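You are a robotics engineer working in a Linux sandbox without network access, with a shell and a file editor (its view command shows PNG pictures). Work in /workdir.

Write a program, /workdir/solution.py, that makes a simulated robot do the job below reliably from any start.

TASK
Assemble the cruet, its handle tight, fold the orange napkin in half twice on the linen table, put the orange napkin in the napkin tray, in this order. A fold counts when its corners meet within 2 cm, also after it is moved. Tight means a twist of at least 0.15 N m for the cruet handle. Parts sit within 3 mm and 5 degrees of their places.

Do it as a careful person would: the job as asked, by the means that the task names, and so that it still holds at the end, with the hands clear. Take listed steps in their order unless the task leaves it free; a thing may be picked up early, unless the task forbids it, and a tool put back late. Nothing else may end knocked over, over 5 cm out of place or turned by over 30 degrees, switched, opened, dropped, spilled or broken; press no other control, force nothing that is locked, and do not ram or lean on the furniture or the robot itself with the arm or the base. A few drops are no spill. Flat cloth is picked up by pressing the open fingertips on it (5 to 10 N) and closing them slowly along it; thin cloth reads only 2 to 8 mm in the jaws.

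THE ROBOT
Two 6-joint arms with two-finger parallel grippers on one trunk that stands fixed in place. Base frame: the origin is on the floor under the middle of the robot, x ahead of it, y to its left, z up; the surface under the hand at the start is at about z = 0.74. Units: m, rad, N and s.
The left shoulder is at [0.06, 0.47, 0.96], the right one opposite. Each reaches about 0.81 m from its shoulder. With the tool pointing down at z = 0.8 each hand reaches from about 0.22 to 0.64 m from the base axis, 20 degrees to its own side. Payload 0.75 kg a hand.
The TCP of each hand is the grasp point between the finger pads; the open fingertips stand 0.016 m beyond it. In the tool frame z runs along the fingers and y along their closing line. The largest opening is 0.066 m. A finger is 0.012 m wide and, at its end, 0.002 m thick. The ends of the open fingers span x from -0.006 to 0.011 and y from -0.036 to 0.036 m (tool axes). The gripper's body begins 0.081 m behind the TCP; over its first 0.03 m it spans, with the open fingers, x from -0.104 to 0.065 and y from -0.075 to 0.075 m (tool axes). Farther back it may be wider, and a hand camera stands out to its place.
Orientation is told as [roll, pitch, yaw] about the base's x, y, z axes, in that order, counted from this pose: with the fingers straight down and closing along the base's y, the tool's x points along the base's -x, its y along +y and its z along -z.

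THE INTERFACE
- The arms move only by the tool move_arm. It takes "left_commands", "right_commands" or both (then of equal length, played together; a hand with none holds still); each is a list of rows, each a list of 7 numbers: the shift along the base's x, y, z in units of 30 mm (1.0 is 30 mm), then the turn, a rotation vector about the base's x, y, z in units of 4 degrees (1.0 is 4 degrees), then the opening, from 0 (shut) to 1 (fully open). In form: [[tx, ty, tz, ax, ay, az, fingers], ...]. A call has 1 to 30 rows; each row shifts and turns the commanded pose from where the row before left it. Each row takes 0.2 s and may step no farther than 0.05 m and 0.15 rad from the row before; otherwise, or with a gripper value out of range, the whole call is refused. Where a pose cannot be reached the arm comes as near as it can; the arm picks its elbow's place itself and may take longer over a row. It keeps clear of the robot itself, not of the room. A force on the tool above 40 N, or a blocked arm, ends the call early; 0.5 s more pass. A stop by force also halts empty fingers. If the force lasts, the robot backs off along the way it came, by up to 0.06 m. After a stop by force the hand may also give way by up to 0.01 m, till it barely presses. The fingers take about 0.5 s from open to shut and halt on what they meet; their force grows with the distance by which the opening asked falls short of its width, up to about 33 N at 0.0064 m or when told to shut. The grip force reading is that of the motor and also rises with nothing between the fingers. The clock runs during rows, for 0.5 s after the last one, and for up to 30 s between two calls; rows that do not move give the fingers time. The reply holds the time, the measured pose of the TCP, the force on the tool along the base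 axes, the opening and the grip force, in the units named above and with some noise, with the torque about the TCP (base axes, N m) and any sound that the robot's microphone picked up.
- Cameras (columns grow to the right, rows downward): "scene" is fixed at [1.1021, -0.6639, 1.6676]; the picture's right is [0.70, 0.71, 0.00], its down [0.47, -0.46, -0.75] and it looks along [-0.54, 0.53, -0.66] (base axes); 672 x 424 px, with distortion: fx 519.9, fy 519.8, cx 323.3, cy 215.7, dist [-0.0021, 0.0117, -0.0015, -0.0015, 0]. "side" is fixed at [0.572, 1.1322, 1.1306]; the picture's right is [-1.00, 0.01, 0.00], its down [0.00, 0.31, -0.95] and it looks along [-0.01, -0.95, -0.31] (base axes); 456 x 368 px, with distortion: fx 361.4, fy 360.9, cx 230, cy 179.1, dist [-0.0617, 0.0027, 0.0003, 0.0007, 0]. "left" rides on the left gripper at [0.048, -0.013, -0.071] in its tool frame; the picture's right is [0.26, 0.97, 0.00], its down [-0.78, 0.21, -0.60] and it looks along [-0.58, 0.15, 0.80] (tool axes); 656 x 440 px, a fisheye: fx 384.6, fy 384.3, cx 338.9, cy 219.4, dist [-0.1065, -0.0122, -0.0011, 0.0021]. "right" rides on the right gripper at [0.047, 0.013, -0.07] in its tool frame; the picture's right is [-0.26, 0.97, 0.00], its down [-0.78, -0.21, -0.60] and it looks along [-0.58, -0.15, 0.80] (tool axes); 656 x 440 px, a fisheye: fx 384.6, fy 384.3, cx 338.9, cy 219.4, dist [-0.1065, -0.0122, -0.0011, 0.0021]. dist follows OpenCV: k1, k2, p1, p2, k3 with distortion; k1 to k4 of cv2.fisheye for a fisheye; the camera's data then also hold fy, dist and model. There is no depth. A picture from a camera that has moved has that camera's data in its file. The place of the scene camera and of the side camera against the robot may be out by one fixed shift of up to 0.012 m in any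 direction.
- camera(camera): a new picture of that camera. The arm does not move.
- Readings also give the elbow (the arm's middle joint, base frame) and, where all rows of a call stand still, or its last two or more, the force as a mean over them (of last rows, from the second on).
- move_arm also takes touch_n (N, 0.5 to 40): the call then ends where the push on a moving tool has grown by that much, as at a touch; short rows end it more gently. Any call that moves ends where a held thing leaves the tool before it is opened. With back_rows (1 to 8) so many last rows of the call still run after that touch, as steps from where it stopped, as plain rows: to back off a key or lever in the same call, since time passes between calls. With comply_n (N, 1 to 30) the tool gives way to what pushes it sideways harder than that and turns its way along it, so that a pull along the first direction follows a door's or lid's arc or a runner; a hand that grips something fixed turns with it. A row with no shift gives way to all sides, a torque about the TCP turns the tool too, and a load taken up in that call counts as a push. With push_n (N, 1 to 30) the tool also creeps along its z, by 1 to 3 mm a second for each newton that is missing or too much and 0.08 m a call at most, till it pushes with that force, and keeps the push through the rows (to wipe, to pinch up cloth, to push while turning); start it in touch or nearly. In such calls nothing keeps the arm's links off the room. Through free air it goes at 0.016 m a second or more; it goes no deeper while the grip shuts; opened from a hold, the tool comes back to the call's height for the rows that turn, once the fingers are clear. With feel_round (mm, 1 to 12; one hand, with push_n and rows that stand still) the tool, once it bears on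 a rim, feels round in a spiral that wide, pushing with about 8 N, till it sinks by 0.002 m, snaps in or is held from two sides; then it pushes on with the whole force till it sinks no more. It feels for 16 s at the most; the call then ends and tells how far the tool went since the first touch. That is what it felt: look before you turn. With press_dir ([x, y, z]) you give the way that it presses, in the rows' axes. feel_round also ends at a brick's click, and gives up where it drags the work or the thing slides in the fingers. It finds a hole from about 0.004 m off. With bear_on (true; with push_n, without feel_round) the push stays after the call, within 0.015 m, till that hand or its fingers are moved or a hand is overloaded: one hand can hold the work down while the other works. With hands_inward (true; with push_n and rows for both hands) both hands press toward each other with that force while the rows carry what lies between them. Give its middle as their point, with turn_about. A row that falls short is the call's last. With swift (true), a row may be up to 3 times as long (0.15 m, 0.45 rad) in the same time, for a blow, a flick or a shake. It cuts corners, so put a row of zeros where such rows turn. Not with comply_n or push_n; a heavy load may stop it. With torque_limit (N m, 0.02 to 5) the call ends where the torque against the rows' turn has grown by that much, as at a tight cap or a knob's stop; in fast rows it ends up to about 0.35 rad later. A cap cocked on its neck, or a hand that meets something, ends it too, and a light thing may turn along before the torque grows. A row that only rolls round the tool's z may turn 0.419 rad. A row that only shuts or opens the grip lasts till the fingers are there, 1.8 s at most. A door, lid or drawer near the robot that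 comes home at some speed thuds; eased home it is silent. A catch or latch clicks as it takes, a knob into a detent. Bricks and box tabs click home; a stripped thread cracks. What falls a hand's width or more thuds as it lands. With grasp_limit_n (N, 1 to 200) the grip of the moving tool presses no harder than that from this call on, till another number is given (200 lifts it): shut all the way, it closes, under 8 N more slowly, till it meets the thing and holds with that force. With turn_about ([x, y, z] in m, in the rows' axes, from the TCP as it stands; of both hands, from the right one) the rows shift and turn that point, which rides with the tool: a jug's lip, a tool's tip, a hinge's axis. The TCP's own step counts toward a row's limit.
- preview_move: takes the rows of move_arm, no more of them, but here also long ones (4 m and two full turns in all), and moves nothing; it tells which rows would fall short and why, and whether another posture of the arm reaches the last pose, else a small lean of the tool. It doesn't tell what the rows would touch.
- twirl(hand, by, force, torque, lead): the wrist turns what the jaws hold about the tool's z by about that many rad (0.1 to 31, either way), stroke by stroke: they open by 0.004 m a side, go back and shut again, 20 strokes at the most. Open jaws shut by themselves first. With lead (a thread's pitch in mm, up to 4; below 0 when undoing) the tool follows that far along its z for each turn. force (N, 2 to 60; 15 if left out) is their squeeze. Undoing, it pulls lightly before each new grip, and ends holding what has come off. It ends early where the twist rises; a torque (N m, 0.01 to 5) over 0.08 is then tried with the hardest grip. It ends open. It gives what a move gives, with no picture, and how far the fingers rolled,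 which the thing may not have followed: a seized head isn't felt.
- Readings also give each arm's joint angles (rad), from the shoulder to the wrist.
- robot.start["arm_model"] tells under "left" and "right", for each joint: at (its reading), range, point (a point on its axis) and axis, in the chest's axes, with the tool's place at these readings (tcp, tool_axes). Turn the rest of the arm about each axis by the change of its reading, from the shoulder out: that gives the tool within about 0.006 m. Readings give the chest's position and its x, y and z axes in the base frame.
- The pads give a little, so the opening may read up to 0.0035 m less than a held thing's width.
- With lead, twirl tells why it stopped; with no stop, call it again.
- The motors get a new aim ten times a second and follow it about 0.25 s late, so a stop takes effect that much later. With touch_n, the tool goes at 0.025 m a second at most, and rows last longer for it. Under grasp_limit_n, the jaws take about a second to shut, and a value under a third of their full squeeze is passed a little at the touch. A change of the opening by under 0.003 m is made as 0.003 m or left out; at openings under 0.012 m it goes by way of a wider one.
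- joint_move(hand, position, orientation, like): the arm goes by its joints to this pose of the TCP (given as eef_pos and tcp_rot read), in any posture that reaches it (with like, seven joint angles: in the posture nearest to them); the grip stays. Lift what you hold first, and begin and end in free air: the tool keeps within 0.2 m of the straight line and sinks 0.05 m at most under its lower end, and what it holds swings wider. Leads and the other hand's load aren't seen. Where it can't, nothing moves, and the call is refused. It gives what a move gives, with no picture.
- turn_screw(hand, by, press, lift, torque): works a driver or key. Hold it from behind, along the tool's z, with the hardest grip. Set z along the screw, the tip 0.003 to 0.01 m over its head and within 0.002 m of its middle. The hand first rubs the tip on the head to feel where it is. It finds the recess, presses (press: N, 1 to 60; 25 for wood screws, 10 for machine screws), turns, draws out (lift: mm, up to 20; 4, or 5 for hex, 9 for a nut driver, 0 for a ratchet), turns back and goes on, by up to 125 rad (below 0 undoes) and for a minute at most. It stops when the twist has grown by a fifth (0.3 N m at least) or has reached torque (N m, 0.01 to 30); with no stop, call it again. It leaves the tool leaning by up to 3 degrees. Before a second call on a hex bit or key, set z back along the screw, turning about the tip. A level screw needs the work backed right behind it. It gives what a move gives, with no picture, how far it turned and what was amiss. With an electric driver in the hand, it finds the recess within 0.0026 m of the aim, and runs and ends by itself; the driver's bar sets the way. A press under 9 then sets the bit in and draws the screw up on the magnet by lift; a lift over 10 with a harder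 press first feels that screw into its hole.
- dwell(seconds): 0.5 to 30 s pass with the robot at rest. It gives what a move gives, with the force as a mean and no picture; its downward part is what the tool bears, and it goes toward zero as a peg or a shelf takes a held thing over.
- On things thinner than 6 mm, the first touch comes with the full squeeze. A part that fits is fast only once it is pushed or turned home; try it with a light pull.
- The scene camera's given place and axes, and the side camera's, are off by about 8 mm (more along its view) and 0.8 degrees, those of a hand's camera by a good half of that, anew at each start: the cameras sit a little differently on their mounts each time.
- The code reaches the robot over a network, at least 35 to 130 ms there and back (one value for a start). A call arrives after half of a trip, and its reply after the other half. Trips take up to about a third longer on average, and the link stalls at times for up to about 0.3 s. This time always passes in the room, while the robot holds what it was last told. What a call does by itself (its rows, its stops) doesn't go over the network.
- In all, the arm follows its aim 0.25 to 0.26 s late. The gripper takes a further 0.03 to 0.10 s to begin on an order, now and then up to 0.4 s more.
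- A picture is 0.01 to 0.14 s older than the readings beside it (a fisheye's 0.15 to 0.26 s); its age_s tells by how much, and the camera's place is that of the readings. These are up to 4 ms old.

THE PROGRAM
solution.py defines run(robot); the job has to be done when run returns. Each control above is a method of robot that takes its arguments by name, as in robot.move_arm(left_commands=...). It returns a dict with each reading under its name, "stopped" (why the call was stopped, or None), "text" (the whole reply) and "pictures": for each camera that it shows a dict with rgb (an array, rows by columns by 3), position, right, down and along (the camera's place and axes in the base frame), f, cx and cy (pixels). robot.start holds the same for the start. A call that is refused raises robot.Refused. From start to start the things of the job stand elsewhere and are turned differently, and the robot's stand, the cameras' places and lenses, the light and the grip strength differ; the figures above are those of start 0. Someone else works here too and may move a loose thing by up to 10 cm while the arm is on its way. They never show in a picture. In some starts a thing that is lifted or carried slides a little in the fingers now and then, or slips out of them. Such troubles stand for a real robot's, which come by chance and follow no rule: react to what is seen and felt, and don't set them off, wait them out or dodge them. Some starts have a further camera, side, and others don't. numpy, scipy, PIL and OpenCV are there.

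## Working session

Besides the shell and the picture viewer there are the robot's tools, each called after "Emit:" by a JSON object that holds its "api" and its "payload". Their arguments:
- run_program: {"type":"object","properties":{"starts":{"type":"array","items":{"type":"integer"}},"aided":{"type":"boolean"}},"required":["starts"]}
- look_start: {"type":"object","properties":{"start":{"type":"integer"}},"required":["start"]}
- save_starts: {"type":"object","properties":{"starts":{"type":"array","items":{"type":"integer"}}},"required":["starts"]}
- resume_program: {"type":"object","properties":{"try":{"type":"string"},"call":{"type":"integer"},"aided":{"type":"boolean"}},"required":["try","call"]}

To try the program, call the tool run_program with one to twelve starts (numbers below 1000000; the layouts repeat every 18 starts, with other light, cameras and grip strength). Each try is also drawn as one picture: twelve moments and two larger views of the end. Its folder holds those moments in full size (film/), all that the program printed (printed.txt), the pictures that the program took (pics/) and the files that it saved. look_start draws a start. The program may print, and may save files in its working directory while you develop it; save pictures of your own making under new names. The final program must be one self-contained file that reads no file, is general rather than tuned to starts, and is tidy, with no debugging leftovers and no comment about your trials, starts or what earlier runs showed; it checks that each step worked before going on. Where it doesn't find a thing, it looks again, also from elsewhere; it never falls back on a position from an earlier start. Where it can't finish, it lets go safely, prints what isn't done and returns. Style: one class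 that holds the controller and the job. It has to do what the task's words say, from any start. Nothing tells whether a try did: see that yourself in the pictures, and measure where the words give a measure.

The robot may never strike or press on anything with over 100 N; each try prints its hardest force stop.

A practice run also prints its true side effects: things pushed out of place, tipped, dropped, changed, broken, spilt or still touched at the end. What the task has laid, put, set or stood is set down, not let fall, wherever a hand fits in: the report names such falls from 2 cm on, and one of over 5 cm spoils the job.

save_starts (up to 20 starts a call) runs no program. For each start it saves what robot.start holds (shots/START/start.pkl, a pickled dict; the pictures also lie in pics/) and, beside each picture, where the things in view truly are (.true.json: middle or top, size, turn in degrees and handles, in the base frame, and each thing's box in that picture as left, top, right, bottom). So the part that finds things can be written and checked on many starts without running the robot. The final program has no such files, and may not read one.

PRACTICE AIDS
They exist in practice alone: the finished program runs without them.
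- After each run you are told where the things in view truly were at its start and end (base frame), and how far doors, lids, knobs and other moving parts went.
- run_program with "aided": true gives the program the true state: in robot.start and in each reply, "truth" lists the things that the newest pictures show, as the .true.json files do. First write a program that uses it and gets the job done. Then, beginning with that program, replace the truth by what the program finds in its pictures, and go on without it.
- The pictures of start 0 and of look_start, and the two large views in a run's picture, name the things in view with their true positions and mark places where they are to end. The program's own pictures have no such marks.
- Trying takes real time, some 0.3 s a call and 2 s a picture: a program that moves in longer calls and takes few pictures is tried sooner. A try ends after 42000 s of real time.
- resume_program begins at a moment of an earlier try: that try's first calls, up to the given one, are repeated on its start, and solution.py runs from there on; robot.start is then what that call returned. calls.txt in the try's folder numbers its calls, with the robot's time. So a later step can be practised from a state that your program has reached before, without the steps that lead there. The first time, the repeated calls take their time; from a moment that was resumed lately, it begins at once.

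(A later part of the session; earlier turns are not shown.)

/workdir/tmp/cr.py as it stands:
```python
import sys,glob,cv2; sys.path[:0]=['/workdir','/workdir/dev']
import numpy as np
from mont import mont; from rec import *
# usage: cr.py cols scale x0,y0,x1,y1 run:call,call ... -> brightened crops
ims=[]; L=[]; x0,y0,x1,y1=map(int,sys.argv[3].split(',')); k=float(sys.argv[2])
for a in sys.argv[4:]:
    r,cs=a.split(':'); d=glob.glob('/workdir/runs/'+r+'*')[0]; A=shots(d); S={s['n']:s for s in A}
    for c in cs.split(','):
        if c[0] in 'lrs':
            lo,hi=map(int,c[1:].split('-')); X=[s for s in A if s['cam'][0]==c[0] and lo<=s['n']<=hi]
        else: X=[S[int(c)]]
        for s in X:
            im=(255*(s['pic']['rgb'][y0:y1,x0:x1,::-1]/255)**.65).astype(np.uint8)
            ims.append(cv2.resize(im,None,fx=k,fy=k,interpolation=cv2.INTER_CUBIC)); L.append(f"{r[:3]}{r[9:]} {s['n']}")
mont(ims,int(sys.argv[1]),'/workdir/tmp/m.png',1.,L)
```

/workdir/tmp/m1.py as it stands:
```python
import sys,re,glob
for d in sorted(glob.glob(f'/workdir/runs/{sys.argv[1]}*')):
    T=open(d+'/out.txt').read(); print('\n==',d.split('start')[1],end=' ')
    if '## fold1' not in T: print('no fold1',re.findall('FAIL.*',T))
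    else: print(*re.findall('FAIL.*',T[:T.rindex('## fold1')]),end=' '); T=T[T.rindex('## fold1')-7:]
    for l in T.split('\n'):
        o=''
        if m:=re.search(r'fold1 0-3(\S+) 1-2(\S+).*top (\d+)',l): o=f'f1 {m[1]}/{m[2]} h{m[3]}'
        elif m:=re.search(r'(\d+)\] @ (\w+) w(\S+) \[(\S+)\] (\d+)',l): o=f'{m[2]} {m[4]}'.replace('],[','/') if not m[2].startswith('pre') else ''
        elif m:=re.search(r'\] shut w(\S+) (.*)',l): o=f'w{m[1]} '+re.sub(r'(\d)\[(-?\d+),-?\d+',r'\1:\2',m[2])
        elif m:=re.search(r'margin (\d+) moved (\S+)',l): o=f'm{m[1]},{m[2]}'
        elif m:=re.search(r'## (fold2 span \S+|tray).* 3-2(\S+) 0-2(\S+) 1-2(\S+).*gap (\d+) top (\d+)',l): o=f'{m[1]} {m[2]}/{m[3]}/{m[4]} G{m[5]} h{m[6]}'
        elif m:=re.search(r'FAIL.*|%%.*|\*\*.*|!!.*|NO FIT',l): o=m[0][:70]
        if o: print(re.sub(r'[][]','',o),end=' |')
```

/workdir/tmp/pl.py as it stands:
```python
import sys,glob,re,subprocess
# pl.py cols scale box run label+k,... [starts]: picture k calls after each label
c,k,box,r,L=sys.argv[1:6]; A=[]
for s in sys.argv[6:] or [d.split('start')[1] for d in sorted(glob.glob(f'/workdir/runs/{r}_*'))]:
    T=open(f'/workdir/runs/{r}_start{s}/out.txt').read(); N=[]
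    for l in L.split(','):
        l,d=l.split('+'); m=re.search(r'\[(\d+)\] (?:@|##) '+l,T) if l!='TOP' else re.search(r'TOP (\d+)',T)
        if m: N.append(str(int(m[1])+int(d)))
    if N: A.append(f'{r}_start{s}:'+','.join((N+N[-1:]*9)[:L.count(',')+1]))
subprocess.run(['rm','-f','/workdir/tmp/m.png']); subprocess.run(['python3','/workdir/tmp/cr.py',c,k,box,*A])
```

Emit:
{"api": "run_program", "payload": {"starts": [67,75,80,81,68,88], "aided": true}}

```text
start 67: the program ran to its end; ended at 255 s after 194 calls; force stops 0; side effects: none; picture: runs/237_start67/film.png
truly, at the start (base frame, m): salt pot middle [0.355, -0.272, 0.775], turned -90.0 degrees; pepper pot middle [0.355, -0.342, 0.775], turned -90.0 degrees; oregano pot middle [0.433, -0.45, 0.775], turned -90.0 degrees; mustard pot middle [0.352, -0.418, 0.775], turned -90.0 degrees; cruet column middle [0.5, -0.45, 0.771], turned -90.0 degrees; cruet handle middle [0.55, -0.42, 0.764], turned -90.0 degrees; orange napkin middle [0.399, -0.019, 0.741], its own corners [[0.197, 0.131, 0.741], [0.252, -0.22, 0.741], [0.599, -0.165, 0.741], [0.546, 0.177, 0.741]], 98% lying open; linen table top [0.545, -0.02, 0.74], turned -90.0 degrees; napkin tray top [0.445, 0.32, 0.745], turned -90.0 degrees; cruet tray middle [0.445, -0.36, 0.746], turned -90.0 degrees; cruet stand middle [0.489, -0.324, 0.783], turned -90.0 degrees
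truly, at the end (base frame, m): salt pot middle [0.355, -0.272, 0.775], turned -90.0 degrees; pepper pot middle [0.355, -0.342, 0.775], turned -90.0 degrees; oregano pot middle [0.433, -0.45, 0.775], turned -90.0 degrees; mustard pot middle [0.352, -0.418, 0.775], turned -90.0 degrees; cruet column middle [0.5, -0.45, 0.771], turned -90.0 degrees; cruet handle middle [0.55, -0.42, 0.764], turned -90.0 degrees; orange napkin middle [0.454, -0.039, 0.744], its own corners [[0.543, -0.127, 0.741], [0.502, -0.142, 0.741], [0.51, -0.141, 0.741], [0.527, -0.078, 0.755]], 25% lying open; linen table top [0.545, -0.02, 0.74], turned -90.0 degrees; napkin tray top [0.445, 0.32, 0.745], turned -90.0 degrees; cruet tray middle [0.445, -0.36, 0.746], turned -90.0 degrees; cruet stand middle [0.489, -0.324, 0.783], turned -90.0 degrees; napkin tray middle [0.445, 0.32, 0.755], turned -90.0 degrees

start 75: the program ran to its end; ended at 232 s after 180 calls; force stops 0; side effects: none; picture: runs/237_start75/film.png
truly, at the start (base frame, m): salt pot middle [0.355, -0.272, 0.775], turned -90.0 degrees; pepper pot middle [0.355, -0.342, 0.775], turned -90.0 degrees; oregano pot middle [0.433, -0.45, 0.775], turned -90.0 degrees; mustard pot middle [0.352, -0.418, 0.775], turned -90.0 degrees; cruet column middle [0.5, -0.45, 0.771], turned -90.0 degrees; cruet handle middle [0.55, -0.42, 0.764], turned -90.0 degrees; orange napkin middle [0.42, -0.032, 0.741], its own corners [[0.253, 0.156, 0.741], [0.235, -0.199, 0.741], [0.586, -0.215, 0.741], [0.603, 0.131, 0.741]], 98% lying open; linen table top [0.545, -0.02, 0.74], turned -90.0 degrees; napkin tray top [0.445, 0.32, 0.745], turned -90.0 degrees; cruet tray middle [0.445, -0.36, 0.746], turned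 -90.0 degrees; cruet stand middle [0.489, -0.324, 0.783], turned -90.0 degrees; napkin tray middle [0.445, 0.32, 0.755], turned -90.0 degrees
truly, at the end (base frame, m): salt pot middle [0.355, -0.272, 0.775], turned -90.0 degrees; pepper pot middle [0.355, -0.342, 0.775], turned -90.0 degrees; oregano pot middle [0.433, -0.45, 0.775], turned -90.0 degrees; mustard pot middle [0.352, -0.418, 0.775], turned -90.0 degrees; cruet column middle [0.5, -0.45, 0.771], turned -90.0 degrees; cruet handle middle [0.55, -0.42, 0.764], turned -90.0 degrees; orange napkin middle [0.45, -0.036, 0.744], its own corners [[0.528, -0.118, 0.759], [0.516, -0.129, 0.742], [0.518, -0.128, 0.741], [0.521, -0.118, 0.763]], 24% lying open; linen table top [0.545, -0.02, 0.74], turned -90.0 degrees; napkin tray top [0.445, 0.32, 0.745], turned -90.0 degrees; cruet tray middle [0.445, -0.36, 0.746], turned -90.0 degrees; cruet stand middle [0.489, -0.324, 0.783], turned -90.0 degrees; napkin tray middle [0.445, 0.32, 0.755], turned -90.0 degrees

start 80: the program ran to its end; ended at 275 s after 194 calls; force stops 0; side effects: none; picture: runs/237_start80/film.png
truly, at the start (base frame, m): salt pot middle [0.355, -0.272, 0.775], turned -90.0 degrees; pepper pot middle [0.355, -0.342, 0.775], turned -90.0 degrees; oregano pot middle [0.433, -0.45, 0.775], turned -90.0 degrees; mustard pot middle [0.352, -0.418, 0.775], turned -90.0 degrees; cruet column middle [0.5, -0.45, 0.771], turned -90.0 degrees; cruet handle middle [0.55, -0.42, 0.764], turned -90.0 degrees; orange napkin middle [0.472, -0.046, 0.741], its own corners [[0.296, 0.134, 0.741], [0.296, -0.222, 0.741], [0.647, -0.221, 0.741], [0.647, 0.125, 0.741]], 97% lying open; linen table top [0.545,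 -0.02, 0.74], turned -90.0 degrees; napkin tray top [0.445, 0.32, 0.745], turned -90.0 degrees; cruet tray middle [0.445, -0.36, 0.746], turned -90.0 degrees; cruet stand middle [0.489, -0.324, 0.783], turned -90.0 degrees; napkin tray middle [0.445, 0.32, 0.755], turned -90.0 degrees
truly, at the end (base frame, m): salt pot middle [0.355, -0.272, 0.775], turned -90.0 degrees; pepper pot middle [0.355, -0.342, 0.775], turned -90.0 degrees; oregano pot middle [0.433, -0.45, 0.775], turned -90.0 degrees; mustard pot middle [0.352, -0.418, 0.775], turned -90.0 degrees; cruet column middle [0.5, -0.45, 0.771], turned -90.0 degrees; cruet handle middle [0.55, -0.42, 0.764], turned -90.0 degrees; orange napkin middle [0.439, 0.006, 0.745], its own corners [[0.506, -0.079, 0.741], [0.476, -0.099, 0.741], [0.482, -0.096, 0.741], [0.5, -0.091, 0.741]], 24% lying open; linen table top [0.545, -0.02, 0.74], turned -90.0 degrees; napkin tray top [0.445, 0.32, 0.745], turned -90.0 degrees; cruet tray middle [0.445, -0.36, 0.746], turned -90.0 degrees; cruet stand middle [0.489, -0.324, 0.783], turned -90.0 degrees; napkin tray middle [0.445, 0.32, 0.755], turned -90.0 degrees

start 81: the program ran to its end; ended at 239 s after 189 calls; force stops 0; side effects: none; picture: runs/237_start81/film.png
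truly, at the start (base frame, m): salt pot middle [0.355, -0.272, 0.775], turned -90.0 degrees; pepper pot middle [0.355, -0.342, 0.775], turned -90.0 degrees; oregano pot middle [0.433, -0.45, 0.775], turned -90.0 degrees; mustard pot middle [0.352, -0.418, 0.775], turned -90.0 degrees; cruet column middle [0.5, -0.45, 0.771], turned -90.0 degrees; cruet handle middle [0.55, -0.42, 0.764], turned -90.0 degrees; orange napkin middle [0.502, -0.036, 0.741], its own corners [[0.314, 0.132, 0.741], [0.338, -0.223, 0.741], [0.688, -0.2, 0.741], [0.666, 0.146, 0.741]], 97% lying open; linen table top [0.545, -0.02, 0.74], turned -90.0 degrees; napkin tray top [0.445, 0.32, 0.745], turned -90.0 degrees; cruet stand middle [0.489, -0.324, 0.783], turned -90.0 degrees; cruet tray middle [0.445, -0.36, 0.746], turned -90.0 degrees; napkin tray middle [0.445, 0.32, 0.755], turned -90.0 degrees
truly, at the end (base frame, m): salt pot middle [0.355, -0.272, 0.775], turned -90.0 degrees; pepper pot middle [0.355, -0.342, 0.775], turned -90.0 degrees; oregano pot middle [0.433, -0.45, 0.775], turned -90.0 degrees; mustard pot middle [0.352, -0.418, 0.775], turned -90.0 degrees; cruet column middle [0.5, -0.45, 0.771], turned -90.0 degrees; cruet handle middle [0.55, -0.42, 0.764], turned -90.0 degrees; orange napkin middle [0.447, -0.043, 0.744], its own corners [[0.519, -0.136, 0.741], [0.504, -0.138, 0.742], [0.506, -0.139, 0.741], [0.518, -0.137, 0.742]], 25% lying open; linen table top [0.545, -0.02, 0.74], turned -90.0 degrees; napkin tray top [0.445, 0.32, 0.745], turned -90.0 degrees; cruet tray middle [0.445, -0.36, 0.746], turned -90.0 degrees; cruet stand middle [0.489, -0.324, 0.783], turned -90.0 degrees; napkin tray middle [0.445, 0.32, 0.755], turned -90.0 degrees

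start 68: the program ran to its end; ended at 238 s after 184 calls; force stops 0; side effects: none; picture: runs/237_start68/film.png
truly, at the start (base frame, m): salt pot middle [0.355, -0.272, 0.775], turned -90.0 degrees; pepper pot middle [0.355, -0.342, 0.775], turned -90.0 degrees; oregano pot middle [0.433, -0.45, 0.775], turned -90.0 degrees; mustard pot middle [0.352, -0.418, 0.775], turned -90.0 degrees; cruet column middle [0.5, -0.45, 0.771], turned -90.0 degrees; cruet handle middle [0.55, -0.42, 0.764], turned -90.0 degrees; orange napkin middle [0.408, -0.038, 0.741], its own corners [[0.241, 0.151, 0.741], [0.223, -0.205, 0.741], [0.574, -0.222, 0.741], [0.592, 0.124, 0.741]], 98% lying open; linen table top [0.545, -0.02, 0.74], turned -90.0 degrees; napkin tray top [0.445, 0.32, 0.745], turned -90.0 degrees; cruet tray middle [0.445, -0.36, 0.746], turned -90.0 degrees; cruet stand middle [0.489, -0.324, 0.783], turned -90.0 degrees; napkin tray middle [0.445, 0.32, 0.755], turned -90.0 degrees
truly, at the end (base frame, m): salt pot middle [0.355, -0.272, 0.775], turned -90.0 degrees; pepper pot middle [0.355, -0.342, 0.775], turned -90.0 degrees; oregano pot middle [0.433, -0.45, 0.775], turned -90.0 degrees; mustard pot middle [0.352, -0.418, 0.775], turned -90.0 degrees; cruet column middle [0.5, -0.45, 0.771], turned -90.0 degrees; cruet handle middle [0.55, -0.42, 0.764], turned -90.0 degrees; orange napkin middle [0.456, -0.038, 0.743], its own corners [[0.533, -0.13, 0.741], [0.503, -0.144, 0.742], [0.503, -0.146, 0.741], [0.529, -0.127, 0.742]], 26% lying open; linen table top [0.545, -0.02, 0.74], turned -90.0 degrees; napkin tray top [0.445, 0.32, 0.745], turned -90.0 degrees; cruet tray middle [0.445, -0.36, 0.746], turned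 -90.0 degrees; cruet stand middle [0.489, -0.324, 0.783], turned -90.0 degrees; napkin tray middle [0.445, 0.32, 0.755], turned -90.0 degrees

start 88: the program ran to its end; ended at 250 s after 187 calls; force stops 0; side effects: none; picture: runs/237_start88/film.png
truly, at the start (base frame, m): salt pot middle [0.355, -0.272, 0.775], turned -90.0 degrees; pepper pot middle [0.355, -0.342, 0.775], turned -90.0 degrees; oregano pot middle [0.433, -0.45, 0.775], turned -90.0 degrees; mustard pot middle [0.352, -0.418, 0.775], turned -90.0 degrees; cruet column middle [0.5, -0.45, 0.771], turned -90.0 degrees; cruet handle middle [0.55, -0.42, 0.764], turned -90.0 degrees; orange napkin middle [0.471, -0.002, 0.741], its own corners [[0.286, 0.169, 0.741], [0.304, -0.187, 0.741], [0.654, -0.168, 0.741], [0.638, 0.178, 0.741]], 97% lying open; linen table top [0.545, -0.02, 0.74], turned -90.0 degrees; napkin tray top [0.445, 0.32, 0.745], turned -90.0 degrees; cruet tray middle [0.445, -0.36, 0.746], turned -90.0 degrees; cruet stand middle [0.489, -0.324, 0.783], turned -90.0 degrees
truly, at the end (base frame, m): salt pot middle [0.355, -0.272, 0.775], turned -90.0 degrees; pepper pot middle [0.355, -0.342, 0.775], turned -90.0 degrees; oregano pot middle [0.433, -0.45, 0.775], turned -90.0 degrees; mustard pot middle [0.352, -0.418, 0.775], turned -90.0 degrees; cruet column middle [0.5, -0.45, 0.771], turned -90.0 degrees; cruet handle middle [0.55, -0.42, 0.764], turned -90.0 degrees; orange napkin middle [0.447, -0.039, 0.743], its own corners [[0.525, -0.138, 0.742], [0.497, -0.136, 0.742], [0.5, -0.137, 0.741], [0.522, -0.139, 0.742]], 27% lying open; linen table top [0.545, -0.02, 0.74], turned -90.0 degrees; napkin tray top [0.445, 0.32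, 0.745], turned -90.0 degrees; cruet tray middle [0.445, -0.36, 0.746], turned -90.0 degrees; cruet stand middle [0.489, -0.324, 0.783], turned -90.0 degrees; napkin tray middle [0.445, 0.32, 0.755], turned -90.0 degrees
```

```bash
cd /workdir; python3 tmp/m1.py 237; python3 tmp/pl.py 6 0.4 0,0,656,440 237 prer+1,prer+2,TOP+0
```

```text
== 67  f1 -1,3/-5,8 h12 |flat -7,-4,1/-4,-3,1 |w396,22 r  |m17,8 |w0,22 l  |m21,6 |w20,22 l  |%% K 38,15 |free 6,20,1/7,20,1 |prop -8,21,1/-6,21,1 |m23,0 |w20,20 r 0:-6,-38 3:-3,-34 |both 3,26,37/6,25,34 |fold2 span 0.108 -1,65/28,22/-7,-3 G70 h46 |
== 68  f1 -6,-3/0,0 h5 |flat -4,0,1/-6,7,1 |w402,66 r  |m23,0 |w18,24 l  |%% K 52,35 |free 8,36,1/7,38,1 |prop 2,49,1/1,51,1 |m29,0 |w18,18 r 0:-7,-36 3:-5,-36 |both 11,53,35/13,52,34 |fold2 span 0.111 20,25/25,23/-1,2 G34 h22 |
== 75  f1 -1,-1/-4,2 h6 |flat -6,6,3/-6,7,1 |w403,68 r  |m24,0 |w22,25 l  |%% K 45,33 |free 4,35,2/1,35,1 |prop -7,50,2/-8,47,1 |m26,0 |w22,18 r 0:-13,-30 3:-8,-33 |both 3,57,33/5,50,34 |fold2 span 0.122 0,10/7,12/-2,-1 G25 h37 |
== 80  f1 -3,-2/-8,0 h15 |flat -6,-3,1/-7,0,1 |w404,0 r  |FAIL nip |w404,18 r  |m19,0 |w72,18 l  |%% K 41,30 |free 5,31,2/1,26,1 |prop -7,40,2/-10,34,1 |m29,0 |w72,21 r 0:-13,-27 3:0,-35 |both -4,48,29/2,35,34 |fold2 span 0.120 16,10/19,23/-5,-4 G36 h37 |
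== 81  f1 -3,1/-1,2 h6 |flat -3,-2,1/-3,1,1 |w398,66 r  |m24,0 |w24,26 l  |%% K 41,30 |free 3,32,1/2,33,1 |prop -9,40,1/-7,37,1 |m27,0 |w20,20 r 0:-11,-34 3:0,-34 |both 1,50,35/9,43,35 |fold2 span 0.122 11,5/12,6/-2,0 G15 h21 |
== 88  f1 -4,0/-1,3 h6 |flat -9,3,2/-9,6,1 |w403,23 r  |m22,0 |w21,23 l  |%% K 46,30 |free 1,36,1/0,38,1 |prop -7,44,1/-8,46,1 |m24,0 |w21,18 r 0:-9,-36 3:-6,-33 |both 1,48,35/5,48,33 |fold2 span 0.118 22,3/25,5/-3,0 G28 h14 |
```

View /workdir/tmp/m.png

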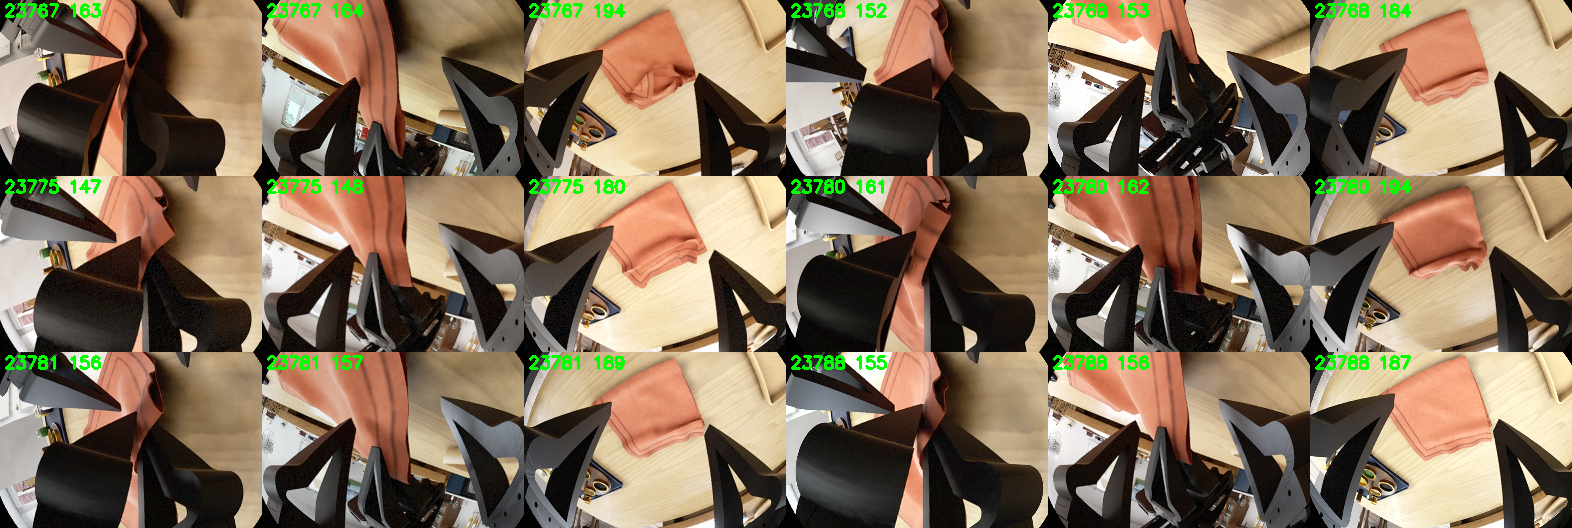

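```bash
cd /workdir; cat dev/n4.py; cat runs/237_start88/out.txt | tail -40 | cut -c1-260; cat tmp/m1.py
```

```text
"""tracing on top of the napkin pipeline"""
from tr import *
import os,job
del Exp.tips
def variant():
    n=int(open('/workdir/tmp/variant').read()); open('/workdir/tmp/variant','w').write(str(n+1)); return n
def i(v): return str(np.round(np.array(v)*1e3).astype(int).tolist()).replace(', ',',')
def rel(f,p): return (p-at_height(f.origin,0))@turn(UP*f.yaw)
_fit=job.fit_edges
class N4(Trace):
    grips={}; stage=0; limit=.035; busy=('orange napkin',)
    def __init__(j,robot,state=None):
        super().__init__(robot,state); j.bites=cycle(BITES)
        for h in HANDS: j.arms[h].ranges=np.array([[-3.054,3.054],[-1.815,1.2217],[.035,3.107],[-3.054,3.054],[-1.83,2.199],[-3.054,3.054]])
        def fit(views,frame,path,*a):
            r=_fit(views,frame,path,*a); C=j.T(False)[0]
            if not r: print(f'[{j.robot.n}] NO FIT',i(rel(frame,C))); return r
            K=np.array(path)[1:-1]; Q=rel(r,C)
            print(f'[{j.robot.n}] fit {r.merit:.2f} moved',i(rel(frame,r.origin)[:2]),i(r.yaw-frame.yaw),'true',*[f'{k}'+i(Q[k,:2]-p) for p in K for k in range(4) if norm(Q[k]-[*p,0])<.03]); j.frame=r
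            return r
        job.fit_edges=fit
    def watch(j):
        j.busy=tuple(set(j.busy)|{'orange napkin'}); super().watch()
    def T(j,new=True):
        if new: j.robot.camera(camera='scene')
        t=j.robot.true('orange napkin')
        return (np.array(t['own_corners'])-UP*.74,t['top_z']-.74) if t else (np.zeros((4,3)),0)
    def W(j): return 'w'+i([j.width(h)*10 for h in HANDS])
    def state(j,l,yaw=None,new=True):
        C,top=j.T(new); M=turn(UP*(j.frame.yaw if yaw is None else yaw))[:,:2]
        pairs=((0,3),(1,2)) if j.stage<2 else ((3,2),(0,2),(1,2),(0,3),(0,1),(3,1)); g=max(norm(C[a]-C[b]) for a,b in pairs)
        print(f'[{j.robot.n}] ##',l,*[f'{a}-{b}'+i((C[a]-C[b])@M) for a,b in pairs[:3]],'z',i(C[:,2]),'gap',i(g),'top',i(top))
        return g
    def C(j,l,*cams):
        j.pics(*cams); C,top=j.T(); print(f'[{j.robot.n}]',l,i(C),j.W(),*[h[0]+i(j.tips(h)-UP*.74) for h in HANDS]); return C+UP*.74
    def held_at(j,hand,new=False):
        C=j.T(new)[0]+UP*.74; return hand[0]+' '+' '.join(f'{k}'+i((C[k]-j.tips(hand))@j.pose(hand)[1]) for k in range(4) if norm(C[k]-j.tips(hand))<.07 and C[k,2]>.746)
    def find_napkin(j,*a,**k):
        n=super().find_napkin(*a,**k); C=j.T(False)[0]
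        print(f'[{j.robot.n}] found',i(n.corners[:,:2]),'size',i(n.size),'yaw',round(n.yaw,2),'fill',round(n.area/n.size.prod(),2),'err',i([e for e in (norm((C-c)[:,:2]).min() for c in n.corners) if e<.06])); return n
    def find_tray(j):
        t=super().find_tray(); T=j.robot.true('napkin tray'); print(f'[{j.robot.n}] tray',round(t.merit,2),i(t.origin),round(np.degrees(t.yaw)),T and (i(T['centre']),T['yaw'])); return t
    def shut_on_lower_finger(j,h,corner,style):
        C=j.T(False)[0]; Q=rel(corner,C)
        print(f'[{j.robot.n}] margin',i(j.grips[h].margin),'moved',i(rel(corner,j.frame.origin)[1]),'tip',i(rel(corner,j.tips(h)-UP*.74-(j.width(h)/2+.002)*upper_side(j.pose(h)[1]))),*[f'{k}'+i(Q[k]) for k in range(4) if norm(Q[k])<.07]); return super().shut_on_lower_finger(h,corner,style)
    def shut(j,h,*a):
        super().shut(h,*a); print(f'[{j.robot.n}] shut',j.W(),j.held_at(h,True))
    def set_down(j):
        print(f'[{j.robot.n}] FAIL set_down',sys.exc_info()[1]); super().set_down()
    def check_unmoved(j,hands):
        P=j.napkin.points[None,::5]; V=[]; look=j.look; j.look=lambda c:V.append(look(c)) or V[-1]
        try: super().check_unmoved(hands)
        finally: del j.look; v=sum(cloth_votes(x,P)/norm(P-x.place) for x in V); print(f'[{j.robot.n}] unmoved {np.mean(v<0):.3f} {np.mean(v>0):.2f}')
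    def first_fold(j): j.save('cruet'); super().first_fold()
    def take_fold(j,*a):
        j.args=a; j.save('pair'); j.S('pair'); super().take_fold(*a); j.S('both')
    def take_pair(j,fold,pair): j.f2=fold; super().take_pair(fold,pair)
    def S(j,l): C,top=j.T(); print(f'[{j.robot.n}] @',l,j.W(),i(rel(j.f2,C)[[0,3]]-[0,-.177,0]),i(top))
    def take_corner(j,hand,corner,style,*a):
        if style is job.UNDER_FOLD: j.S('lift'); j.pics('left')
        return super().take_corner(hand,corner,style,*a)
    def take_hem(j,hem):
        j.hem=hem; j.save('take'); return super().take_hem(hem)
    def hang(j):
        j.save('two'); super().hang(); print('span',i(j.span),j.W(),j.held_at('left',True),j.held_at('right')); j.save('hang')
    def drop_flaps(j,poses,*a):
        j.T(); print(f'[{j.robot.n}] drop',j.W(),*[j.held_at(h)+' at'+i(rel(j.frame,j.tips(h))-UP*.74) for h in poses],i(rel(j.frame,j.T(False)[0])[1:3]) if j.stage==1 else ''); super().drop_flaps(poses,*a)
    def lay_folded(j,*a):
        r=super().lay_folded(*a); j.stage=1; j.state('fold1'); j.save('fold1'); return r
    def lay_leg(j,hem,leg):
        j.leg=leg
        if leg is job.LAYING_ANEW: print(f'[{j.robot.n}] FAIL anew',i(rel(j.frame,j.T(False)[0])))
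        return super().lay_leg(hem,leg)
    def lower_hem(j,*a,**k):
        V=[]; look=j.look; j.look=lambda c:V.append(look(c)) or V[-1]
        try: h=super().lower_hem(*a,**k)
        finally: del j.look
        A=np.arange(.13,.23,.001)
        if j.leg is job.LAYING_DOWN: print('   ## creep',i(rel(a[0],np.array([off(h,0,y) for y in (HALF,-HALF)]))[:,0]-.014),'fold at',i([A[cloth_votes(v,np.array([[off(h,x,y,.004) for x in A]]))[0]>0].max(initial=0) for v,y in zip(V[1:],(.15,-.15))]),'tips',*[i(rel(h,j.tips(x))[:2]) for x in HANDS])
        return h
    def flip_end(j,*a):
        j.args=a; j.save('held2'); r=super().flip_end(*a); j.stage=2; j.state(f'fold2 span {j.span:.3f}'); j.save('fold2'); return r
    def top_view(j):
        c=j.robot.true('orange napkin')['centre']; j.set_opening(HANDS,.066,1)
        j.move({'left':j.holding('left',np.array([c[0]-.06,c[1]+.07,.92]),pointing_down(-.9)),'right':j.holding('right',np.array([.3,-.24,.97]),pointing_down(.9))},step=.04); j.pics('left'); print('TOP',j.robot.n)
    def scoop(j,*a):
        super().scoop(*a)
        if j.stage==2: j.state('held3',new=False)
        else: j.S('shut')
    def lay_in_tray(j,*a):
        j.state('held4'); j.args=a; j.save('held4')
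        super().lay_in_tray(*a); j.move({'left':viewpoint(at_height(a[1].origin,TABLE_Z),.2,0,.06)}); j.pics('left'); j.state('tray',0); print(j.robot.true('napkin tray')['centre'],i(np.array(j.robot.true('orange napkin')['corners'])-a[1].origin))
    def fresh(j,n):
        j.robot.n=n; j.reading=j.robot.start
        for h in HANDS: j.arms[h].opening=j.width(h); j.reset_aim(h)
        return j
[75] margin 23 moved 6 tip [23,24,7] 1[9,4,24]
[76] shut w[18,16] r 1[10,3,-29]
[83] fit 1.14 moved [-2,-1] 25 true 0[0,4]
[88] margin 24 moved -9 tip [25,-26,9] 0[11,11,20]
[89] shut w[16,16] l 0[22,-5,-32]
SAVED two call 90
span 324 w[13,16] l 0[14,1,-32] r 1[7,0,-29]
SAVED hang call 99
[103] fit 0.72 moved [-11,18] -8 true
[107] fit 0.59 moved [-1,-2] -6 true 3[4,3] 2[4,4]
[111] fit 0.61 moved [12,0] -6 true 3[4,2] 2[3,3]
   ## creep [-1,-3] fold at [170,170] tips [31,159] [29,-159]
[112] drop w[13,16] r 1[9,0,-29] at[29,-159,13] l 0[18,0,-31] at[31,159,15] 
[115] ## fold1 0-3[-4,0] 1-2[-1,3] z [2,1,1,1] gap 4 top 6
SAVED fold1 call 115
[121] found [[388,108],[300,-40],[600,-222],[692,-76]] size [363,181] yaw -0.55 fill 0.97 err [5,2]
[127] found [[388,108],[302,-44],[598,-222],[694,-78]] size [364,181] yaw -0.55 fill 0.97 err [9,1]
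[128] @ flat w[403,398] [[-9,3,2],[-9,6,1]] 6
[131] unmoved 0.007 0.75
[135] shut w[403,23] r 
[139] fit 1.13 moved [-2,17] -375 true
[142] margin 22 moved 0 tip [28,20,8]
[143] shut w[21,23] l 
%% K [46,30]
SAVED K call 144
[147] @ free w[21,595] [[1,36,1],[0,38,1]] 37
[150] @ prop w[21,595] [[-7,44,1],[-8,46,1]] 78
[152] fit 1.07 moved [-24,3] -75 true 0[0,1] 3[-2,3]
[154] @ prer w[21,595] [[-7,44,1],[-8,46,1]] 78
[158] margin 24 moved 0 tip [23,23,8] 0[9,-4,29] 3[11,-4,27]
[160] shut w[21,18] r 0[-9,2,-36] 3[-6,2,-33]
[162] @ both w[21,18] [[1,48,35],[5,48,33]] 77
SAVED held2 call 162
[169] fit 1.02 moved [18,3] 14 true 1[-6,5] 2[-3,4]
[173] fit 1.19 moved [-10,-4] -12 true 1[-6,5] 2[-3,5]
[175] drop w[26,18] r 0[-8,3,-34] 3[-6,4,-33] at[-19,32,11] l  at[-18,143,13] [[-9,5,3],[-6,3,1]]
[178] ## fold2 span 0.118 3-2[22,3] 0-2[25,5] 1-2[-3,0] z [2,2,1,2] gap 28 top 14
SAVED fold2 call 178
[184] found [[372,52],[340,-106],[526,-142],[564,10]] size [199,182] yaw -0.2 fill 0.94 err [4]
TOP 187
import sys,re,glob
for d in sorted(glob.glob(f'/workdir/runs/{sys.argv[1]}*')):
    T=open(d+'/out.txt').read(); print('\n==',d.split('start')[1],end=' ')
    if '## fold1' not in T: print('no fold1',re.findall('FAIL.*',T))
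    else: print(*re.findall('FAIL.*',T[:T.rindex('## fold1')]),end=' '); T=T[T.rindex('## fold1')-7:]
    for l in T.split('\n'):
        o=''
        if m:=re.search(r'fold1 0-3(\S+) 1-2(\S+).*top (\d+)',l): o=f'f1 {m[1]}/{m[2]} h{m[3]}'
        elif m:=re.search(r'(\d+)\] @ (\w+) w(\S+) \[(\S+)\] (\d+)',l): o=f'{m[2]} {m[4]}'.replace('],[','/') if not m[2].startswith('pre') else ''
        elif m:=re.search(r'\] shut w(\S+) (.*)',l): o=f'w{m[1]} '+re.sub(r'(\d)\[(-?\d+),-?\d+',r'\1:\2',m[2])
        elif m:=re.search(r'margin (\d+) moved (\S+)',l): o=f'm{m[1]},{m[2]}'
        elif m:=re.search(r'## (fold2 span \S+|tray).* 3-2(\S+) 0-2(\S+) 1-2(\S+).*gap (\d+) top (\d+)',l): o=f'{m[1]} {m[2]}/{m[3]}/{m[4]} G{m[5]} h{m[6]}'
        elif m:=re.search(r'FAIL.*|%%.*|\*\*.*|!!.*|NO FIT',l): o=m[0][:70]
        if o: print(re.sub(r'[][]','',o),end=' |')
```

```bash
cd /workdir; python3 tmp/pl.py 3 1.4 130,20,500,320 237 TOP+0
```

```text
(no output)
```

View /workdir/tmp/m.png

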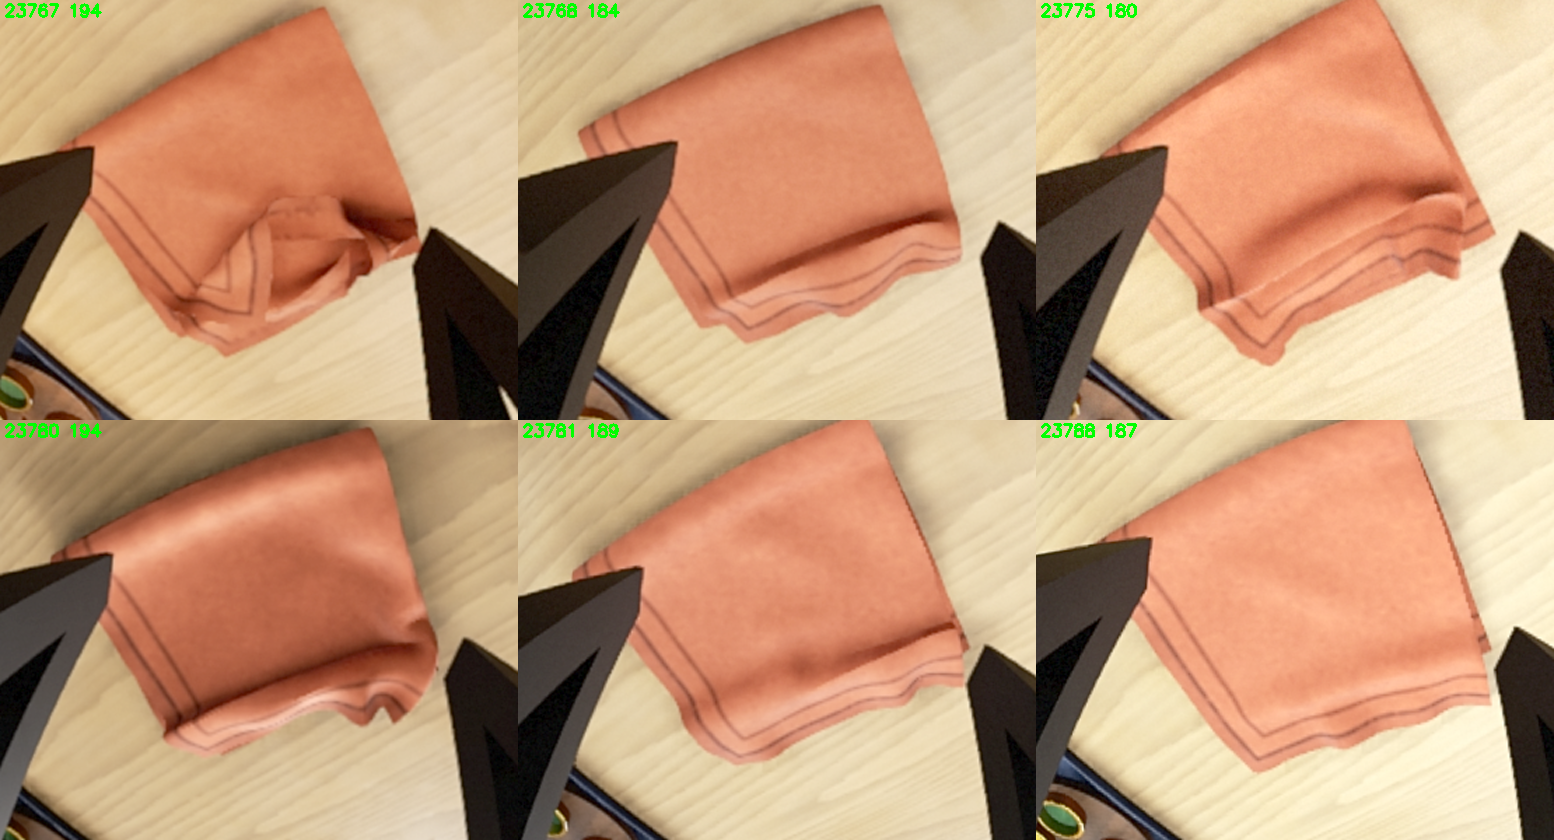

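```bash
cd /workdir; for d in runs/237_start*; do echo $d; grep -A12 'SAVED held2' $d/out.txt | grep -v SAVED | cut -c1-200 | head -5; done; for d in runs/208_start6[0-6]; do echo $d; grep -A12 'SAVED held2' $d/out.txt | grep -v SAVED | cut -c1-200 | head -5; done
```

```text
runs/237_start67
[176] fit 1.13 moved [17,4] -14 true 1[-9,0] 2[-1,3]
[180] fit 1.33 moved [-10,-7] -18 true 1[-9,0] 2[-1,2]
[182] drop w[20,20] r 0[-5,0,-35] 3[-2,1,-33] at[-21,43,12] l  at[-19,138,6] [[-4,-1,2],[3,1,1]]
[185] ## fold2 span 0.108 3-2[-1,65] 0-2[28,22] 1-2[-7,-3] z [1,1,1,15] gap 70 top 46
[191] found [[396,60],[348,-108],[542,-126],[544,26]] size [197,180] yaw -0.21 fill 0.89 err [1]
runs/237_start68
[166] fit 1.06 moved [13,8] 0 true 1[-3,2] 2[-2,0]
[170] fit 1.25 moved [-11,-6] -30 true 1[-4,1] 2[-3,0]
[172] drop w[18,21] r 0[-3,-1,-33] 3[-2,0,-32] at[-21,44,13] l  at[-16,141,12] [[-4,-7,2],[-3,-8,1]]
[175] ## fold2 span 0.111 3-2[20,25] 0-2[25,23] 1-2[-1,2] z [1,2,1,2] gap 34 top 22
[181] found [[396,66],[346,-104],[532,-132],[560,18]] size [192,186] yaw -0.26 fill 0.92 err [2]
runs/237_start75
[162] fit 0.98 moved [14,7] 0 true 1[-7,5] 2[-2,7]
[166] fit 1.18 moved [-11,0] -6 true 1[-6,3] 2[-2,5]
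[168] drop w[22,18] r 0[-10,1,-28] 3[-7,1,-33] at[-18,30,11] l  at[-19,141,11] [[11,11,1],[14,11,1]]
[171] ## fold2 span 0.122 3-2[0,10] 0-2[7,12] 1-2[-2,-1] z [19,2,1,24] gap 25 top 37
[177] found [[374,60],[344,-114],[542,-114],[536,40]] size [200,183] yaw -0.1 fill 0.88 err [15]
runs/237_start80
[176] fit 1.18 moved [6,39] 84 true 1[-3,-1] 2[1,3]
[180] fit 1.13 moved [-19,-2] -114 true 1[-4,-3] 2[1,1]
[182] drop w[72,22] r 0[-12,-2,-27] 3[0,0,-37] at[-18,31,12] l  at[-19,146,7] [[-1,-2,1],[5,2,1]]
[185] ## fold2 span 0.120 3-2[16,10] 0-2[19,23] 1-2[-5,-4] z [1,1,1,1] gap 36 top 37
[191] found [[388,112],[316,-56],[498,-88],[546,40]] size [210,185] yaw -0.27 fill 0.85 err [4]
runs/237_start81
[171] fit 1.09 moved [14,5] 0 true 1[-4,2] 2[-2,2]
[175] fit 1.17 moved [-11,-1] -6 true 1[-3,2] 2[-1,1]
[177] drop w[24,20] r 0[-11,1,-31] 3[0,2,-34] at[-20,29,11] l  at[-20,142,8] [[5,3,2],[7,2,1]]
[180] ## fold2 span 0.122 3-2[11,5] 0-2[12,6] 1-2[-2,0] z [1,2,1,2] gap 15 top 21
[186] found [[372,58],[338,-120],[520,-134],[546,16]] size [191,188] yaw -0.13 fill 0.9 err [2]
runs/237_start88
[169] fit 1.02 moved [18,3] 14 true 1[-6,5] 2[-3,4]
[173] fit 1.19 moved [-10,-4] -12 true 1[-6,5] 2[-3,5]
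[175] drop w[26,18] r 0[-8,3,-34] 3[-6,4,-33] at[-19,32,11] l  at[-18,143,13] [[-9,5,3],[-6,3,1]]
[178] ## fold2 span 0.118 3-2[22,3] 0-2[25,5] 1-2[-3,0] z [2,2,1,2] gap 28 top 14
[184] found [[372,52],[340,-106],[526,-142],[564,10]] size [199,182] yaw -0.2 fill 0.94 err [4]
runs/208_start65
[426] fit 0.93 moved [19,-8] -56 true 1[1,3] 2[3,4]
[430] fit 1.07 moved [-7,4] 24 true 1[0,3] 2[1,3]
[432] drop w[27,23] r 0[1,-3,-24] 3[2,-1,-24] at[-18,13,8] l  at[-17,141,10] [[4,4,3],[6,4,1]]
[435] ## fold2 span 0.132 3-2[-1,-5] 0-2[2,-3] 1-2[0,-1] z [3,2,1,4] gap 6 top 18
[441] found [[366,74],[330,-94],[504,-148],[528,22]] size [188,196] yaw -0.24 fill 0.89 err [1]
runs/208_start66
[403] fit 1.08 moved [24,-14] -42 true 1[-4,1] 2[1,5]
[407] fit 1.21 moved [-2,6] 108 true 1[-6,-2] 2[-1,2]
[409] drop w[21,25] r 0[-3,-1,-27] 3[0,0,-21] at[-19,17,11] l  at[-20,139,8] [[0,0,1],[5,2,1]]
[412] ## fold2 span 0.126 3-2[-1,-4] 0-2[4,-3] 1-2[-2,-3] z [7,1,1,7] gap 9 top 17
[418] found [[360,24],[352,-146],[528,-154],[540,6]] size [190,185] yaw -0.05 fill 0.95 err [3]
```

```bash
cd /workdir; sed -n 160,190p runs/237_start88/calls.txt
```

```text
160 217.2 s move_arm
161 217.3 s camera
162 217.4 s camera
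163 221.9 s move_arm
164 223.1 s move_arm
165 224.4 s move_arm
166 226.8 s move_arm
167 226.9 s camera
168 227.1 s camera
169 227.2 s camera
170 232.0 s move_arm
171 232.1 s camera
172 232.2 s camera
173 232.4 s camera
174 234.8 s move_arm
175 234.9 s camera
176 237.2 s move_arm
177 239.2 s move_arm
178 239.3 s camera
179 244.4 s move_arm
180 245.2 s joint_move
181 246.1 s joint_move
182 246.2 s camera
183 246.3 s camera
184 246.5 s camera
185 247.7 s move_arm
186 249.7 s move_arm
187 249.8 s camera
```

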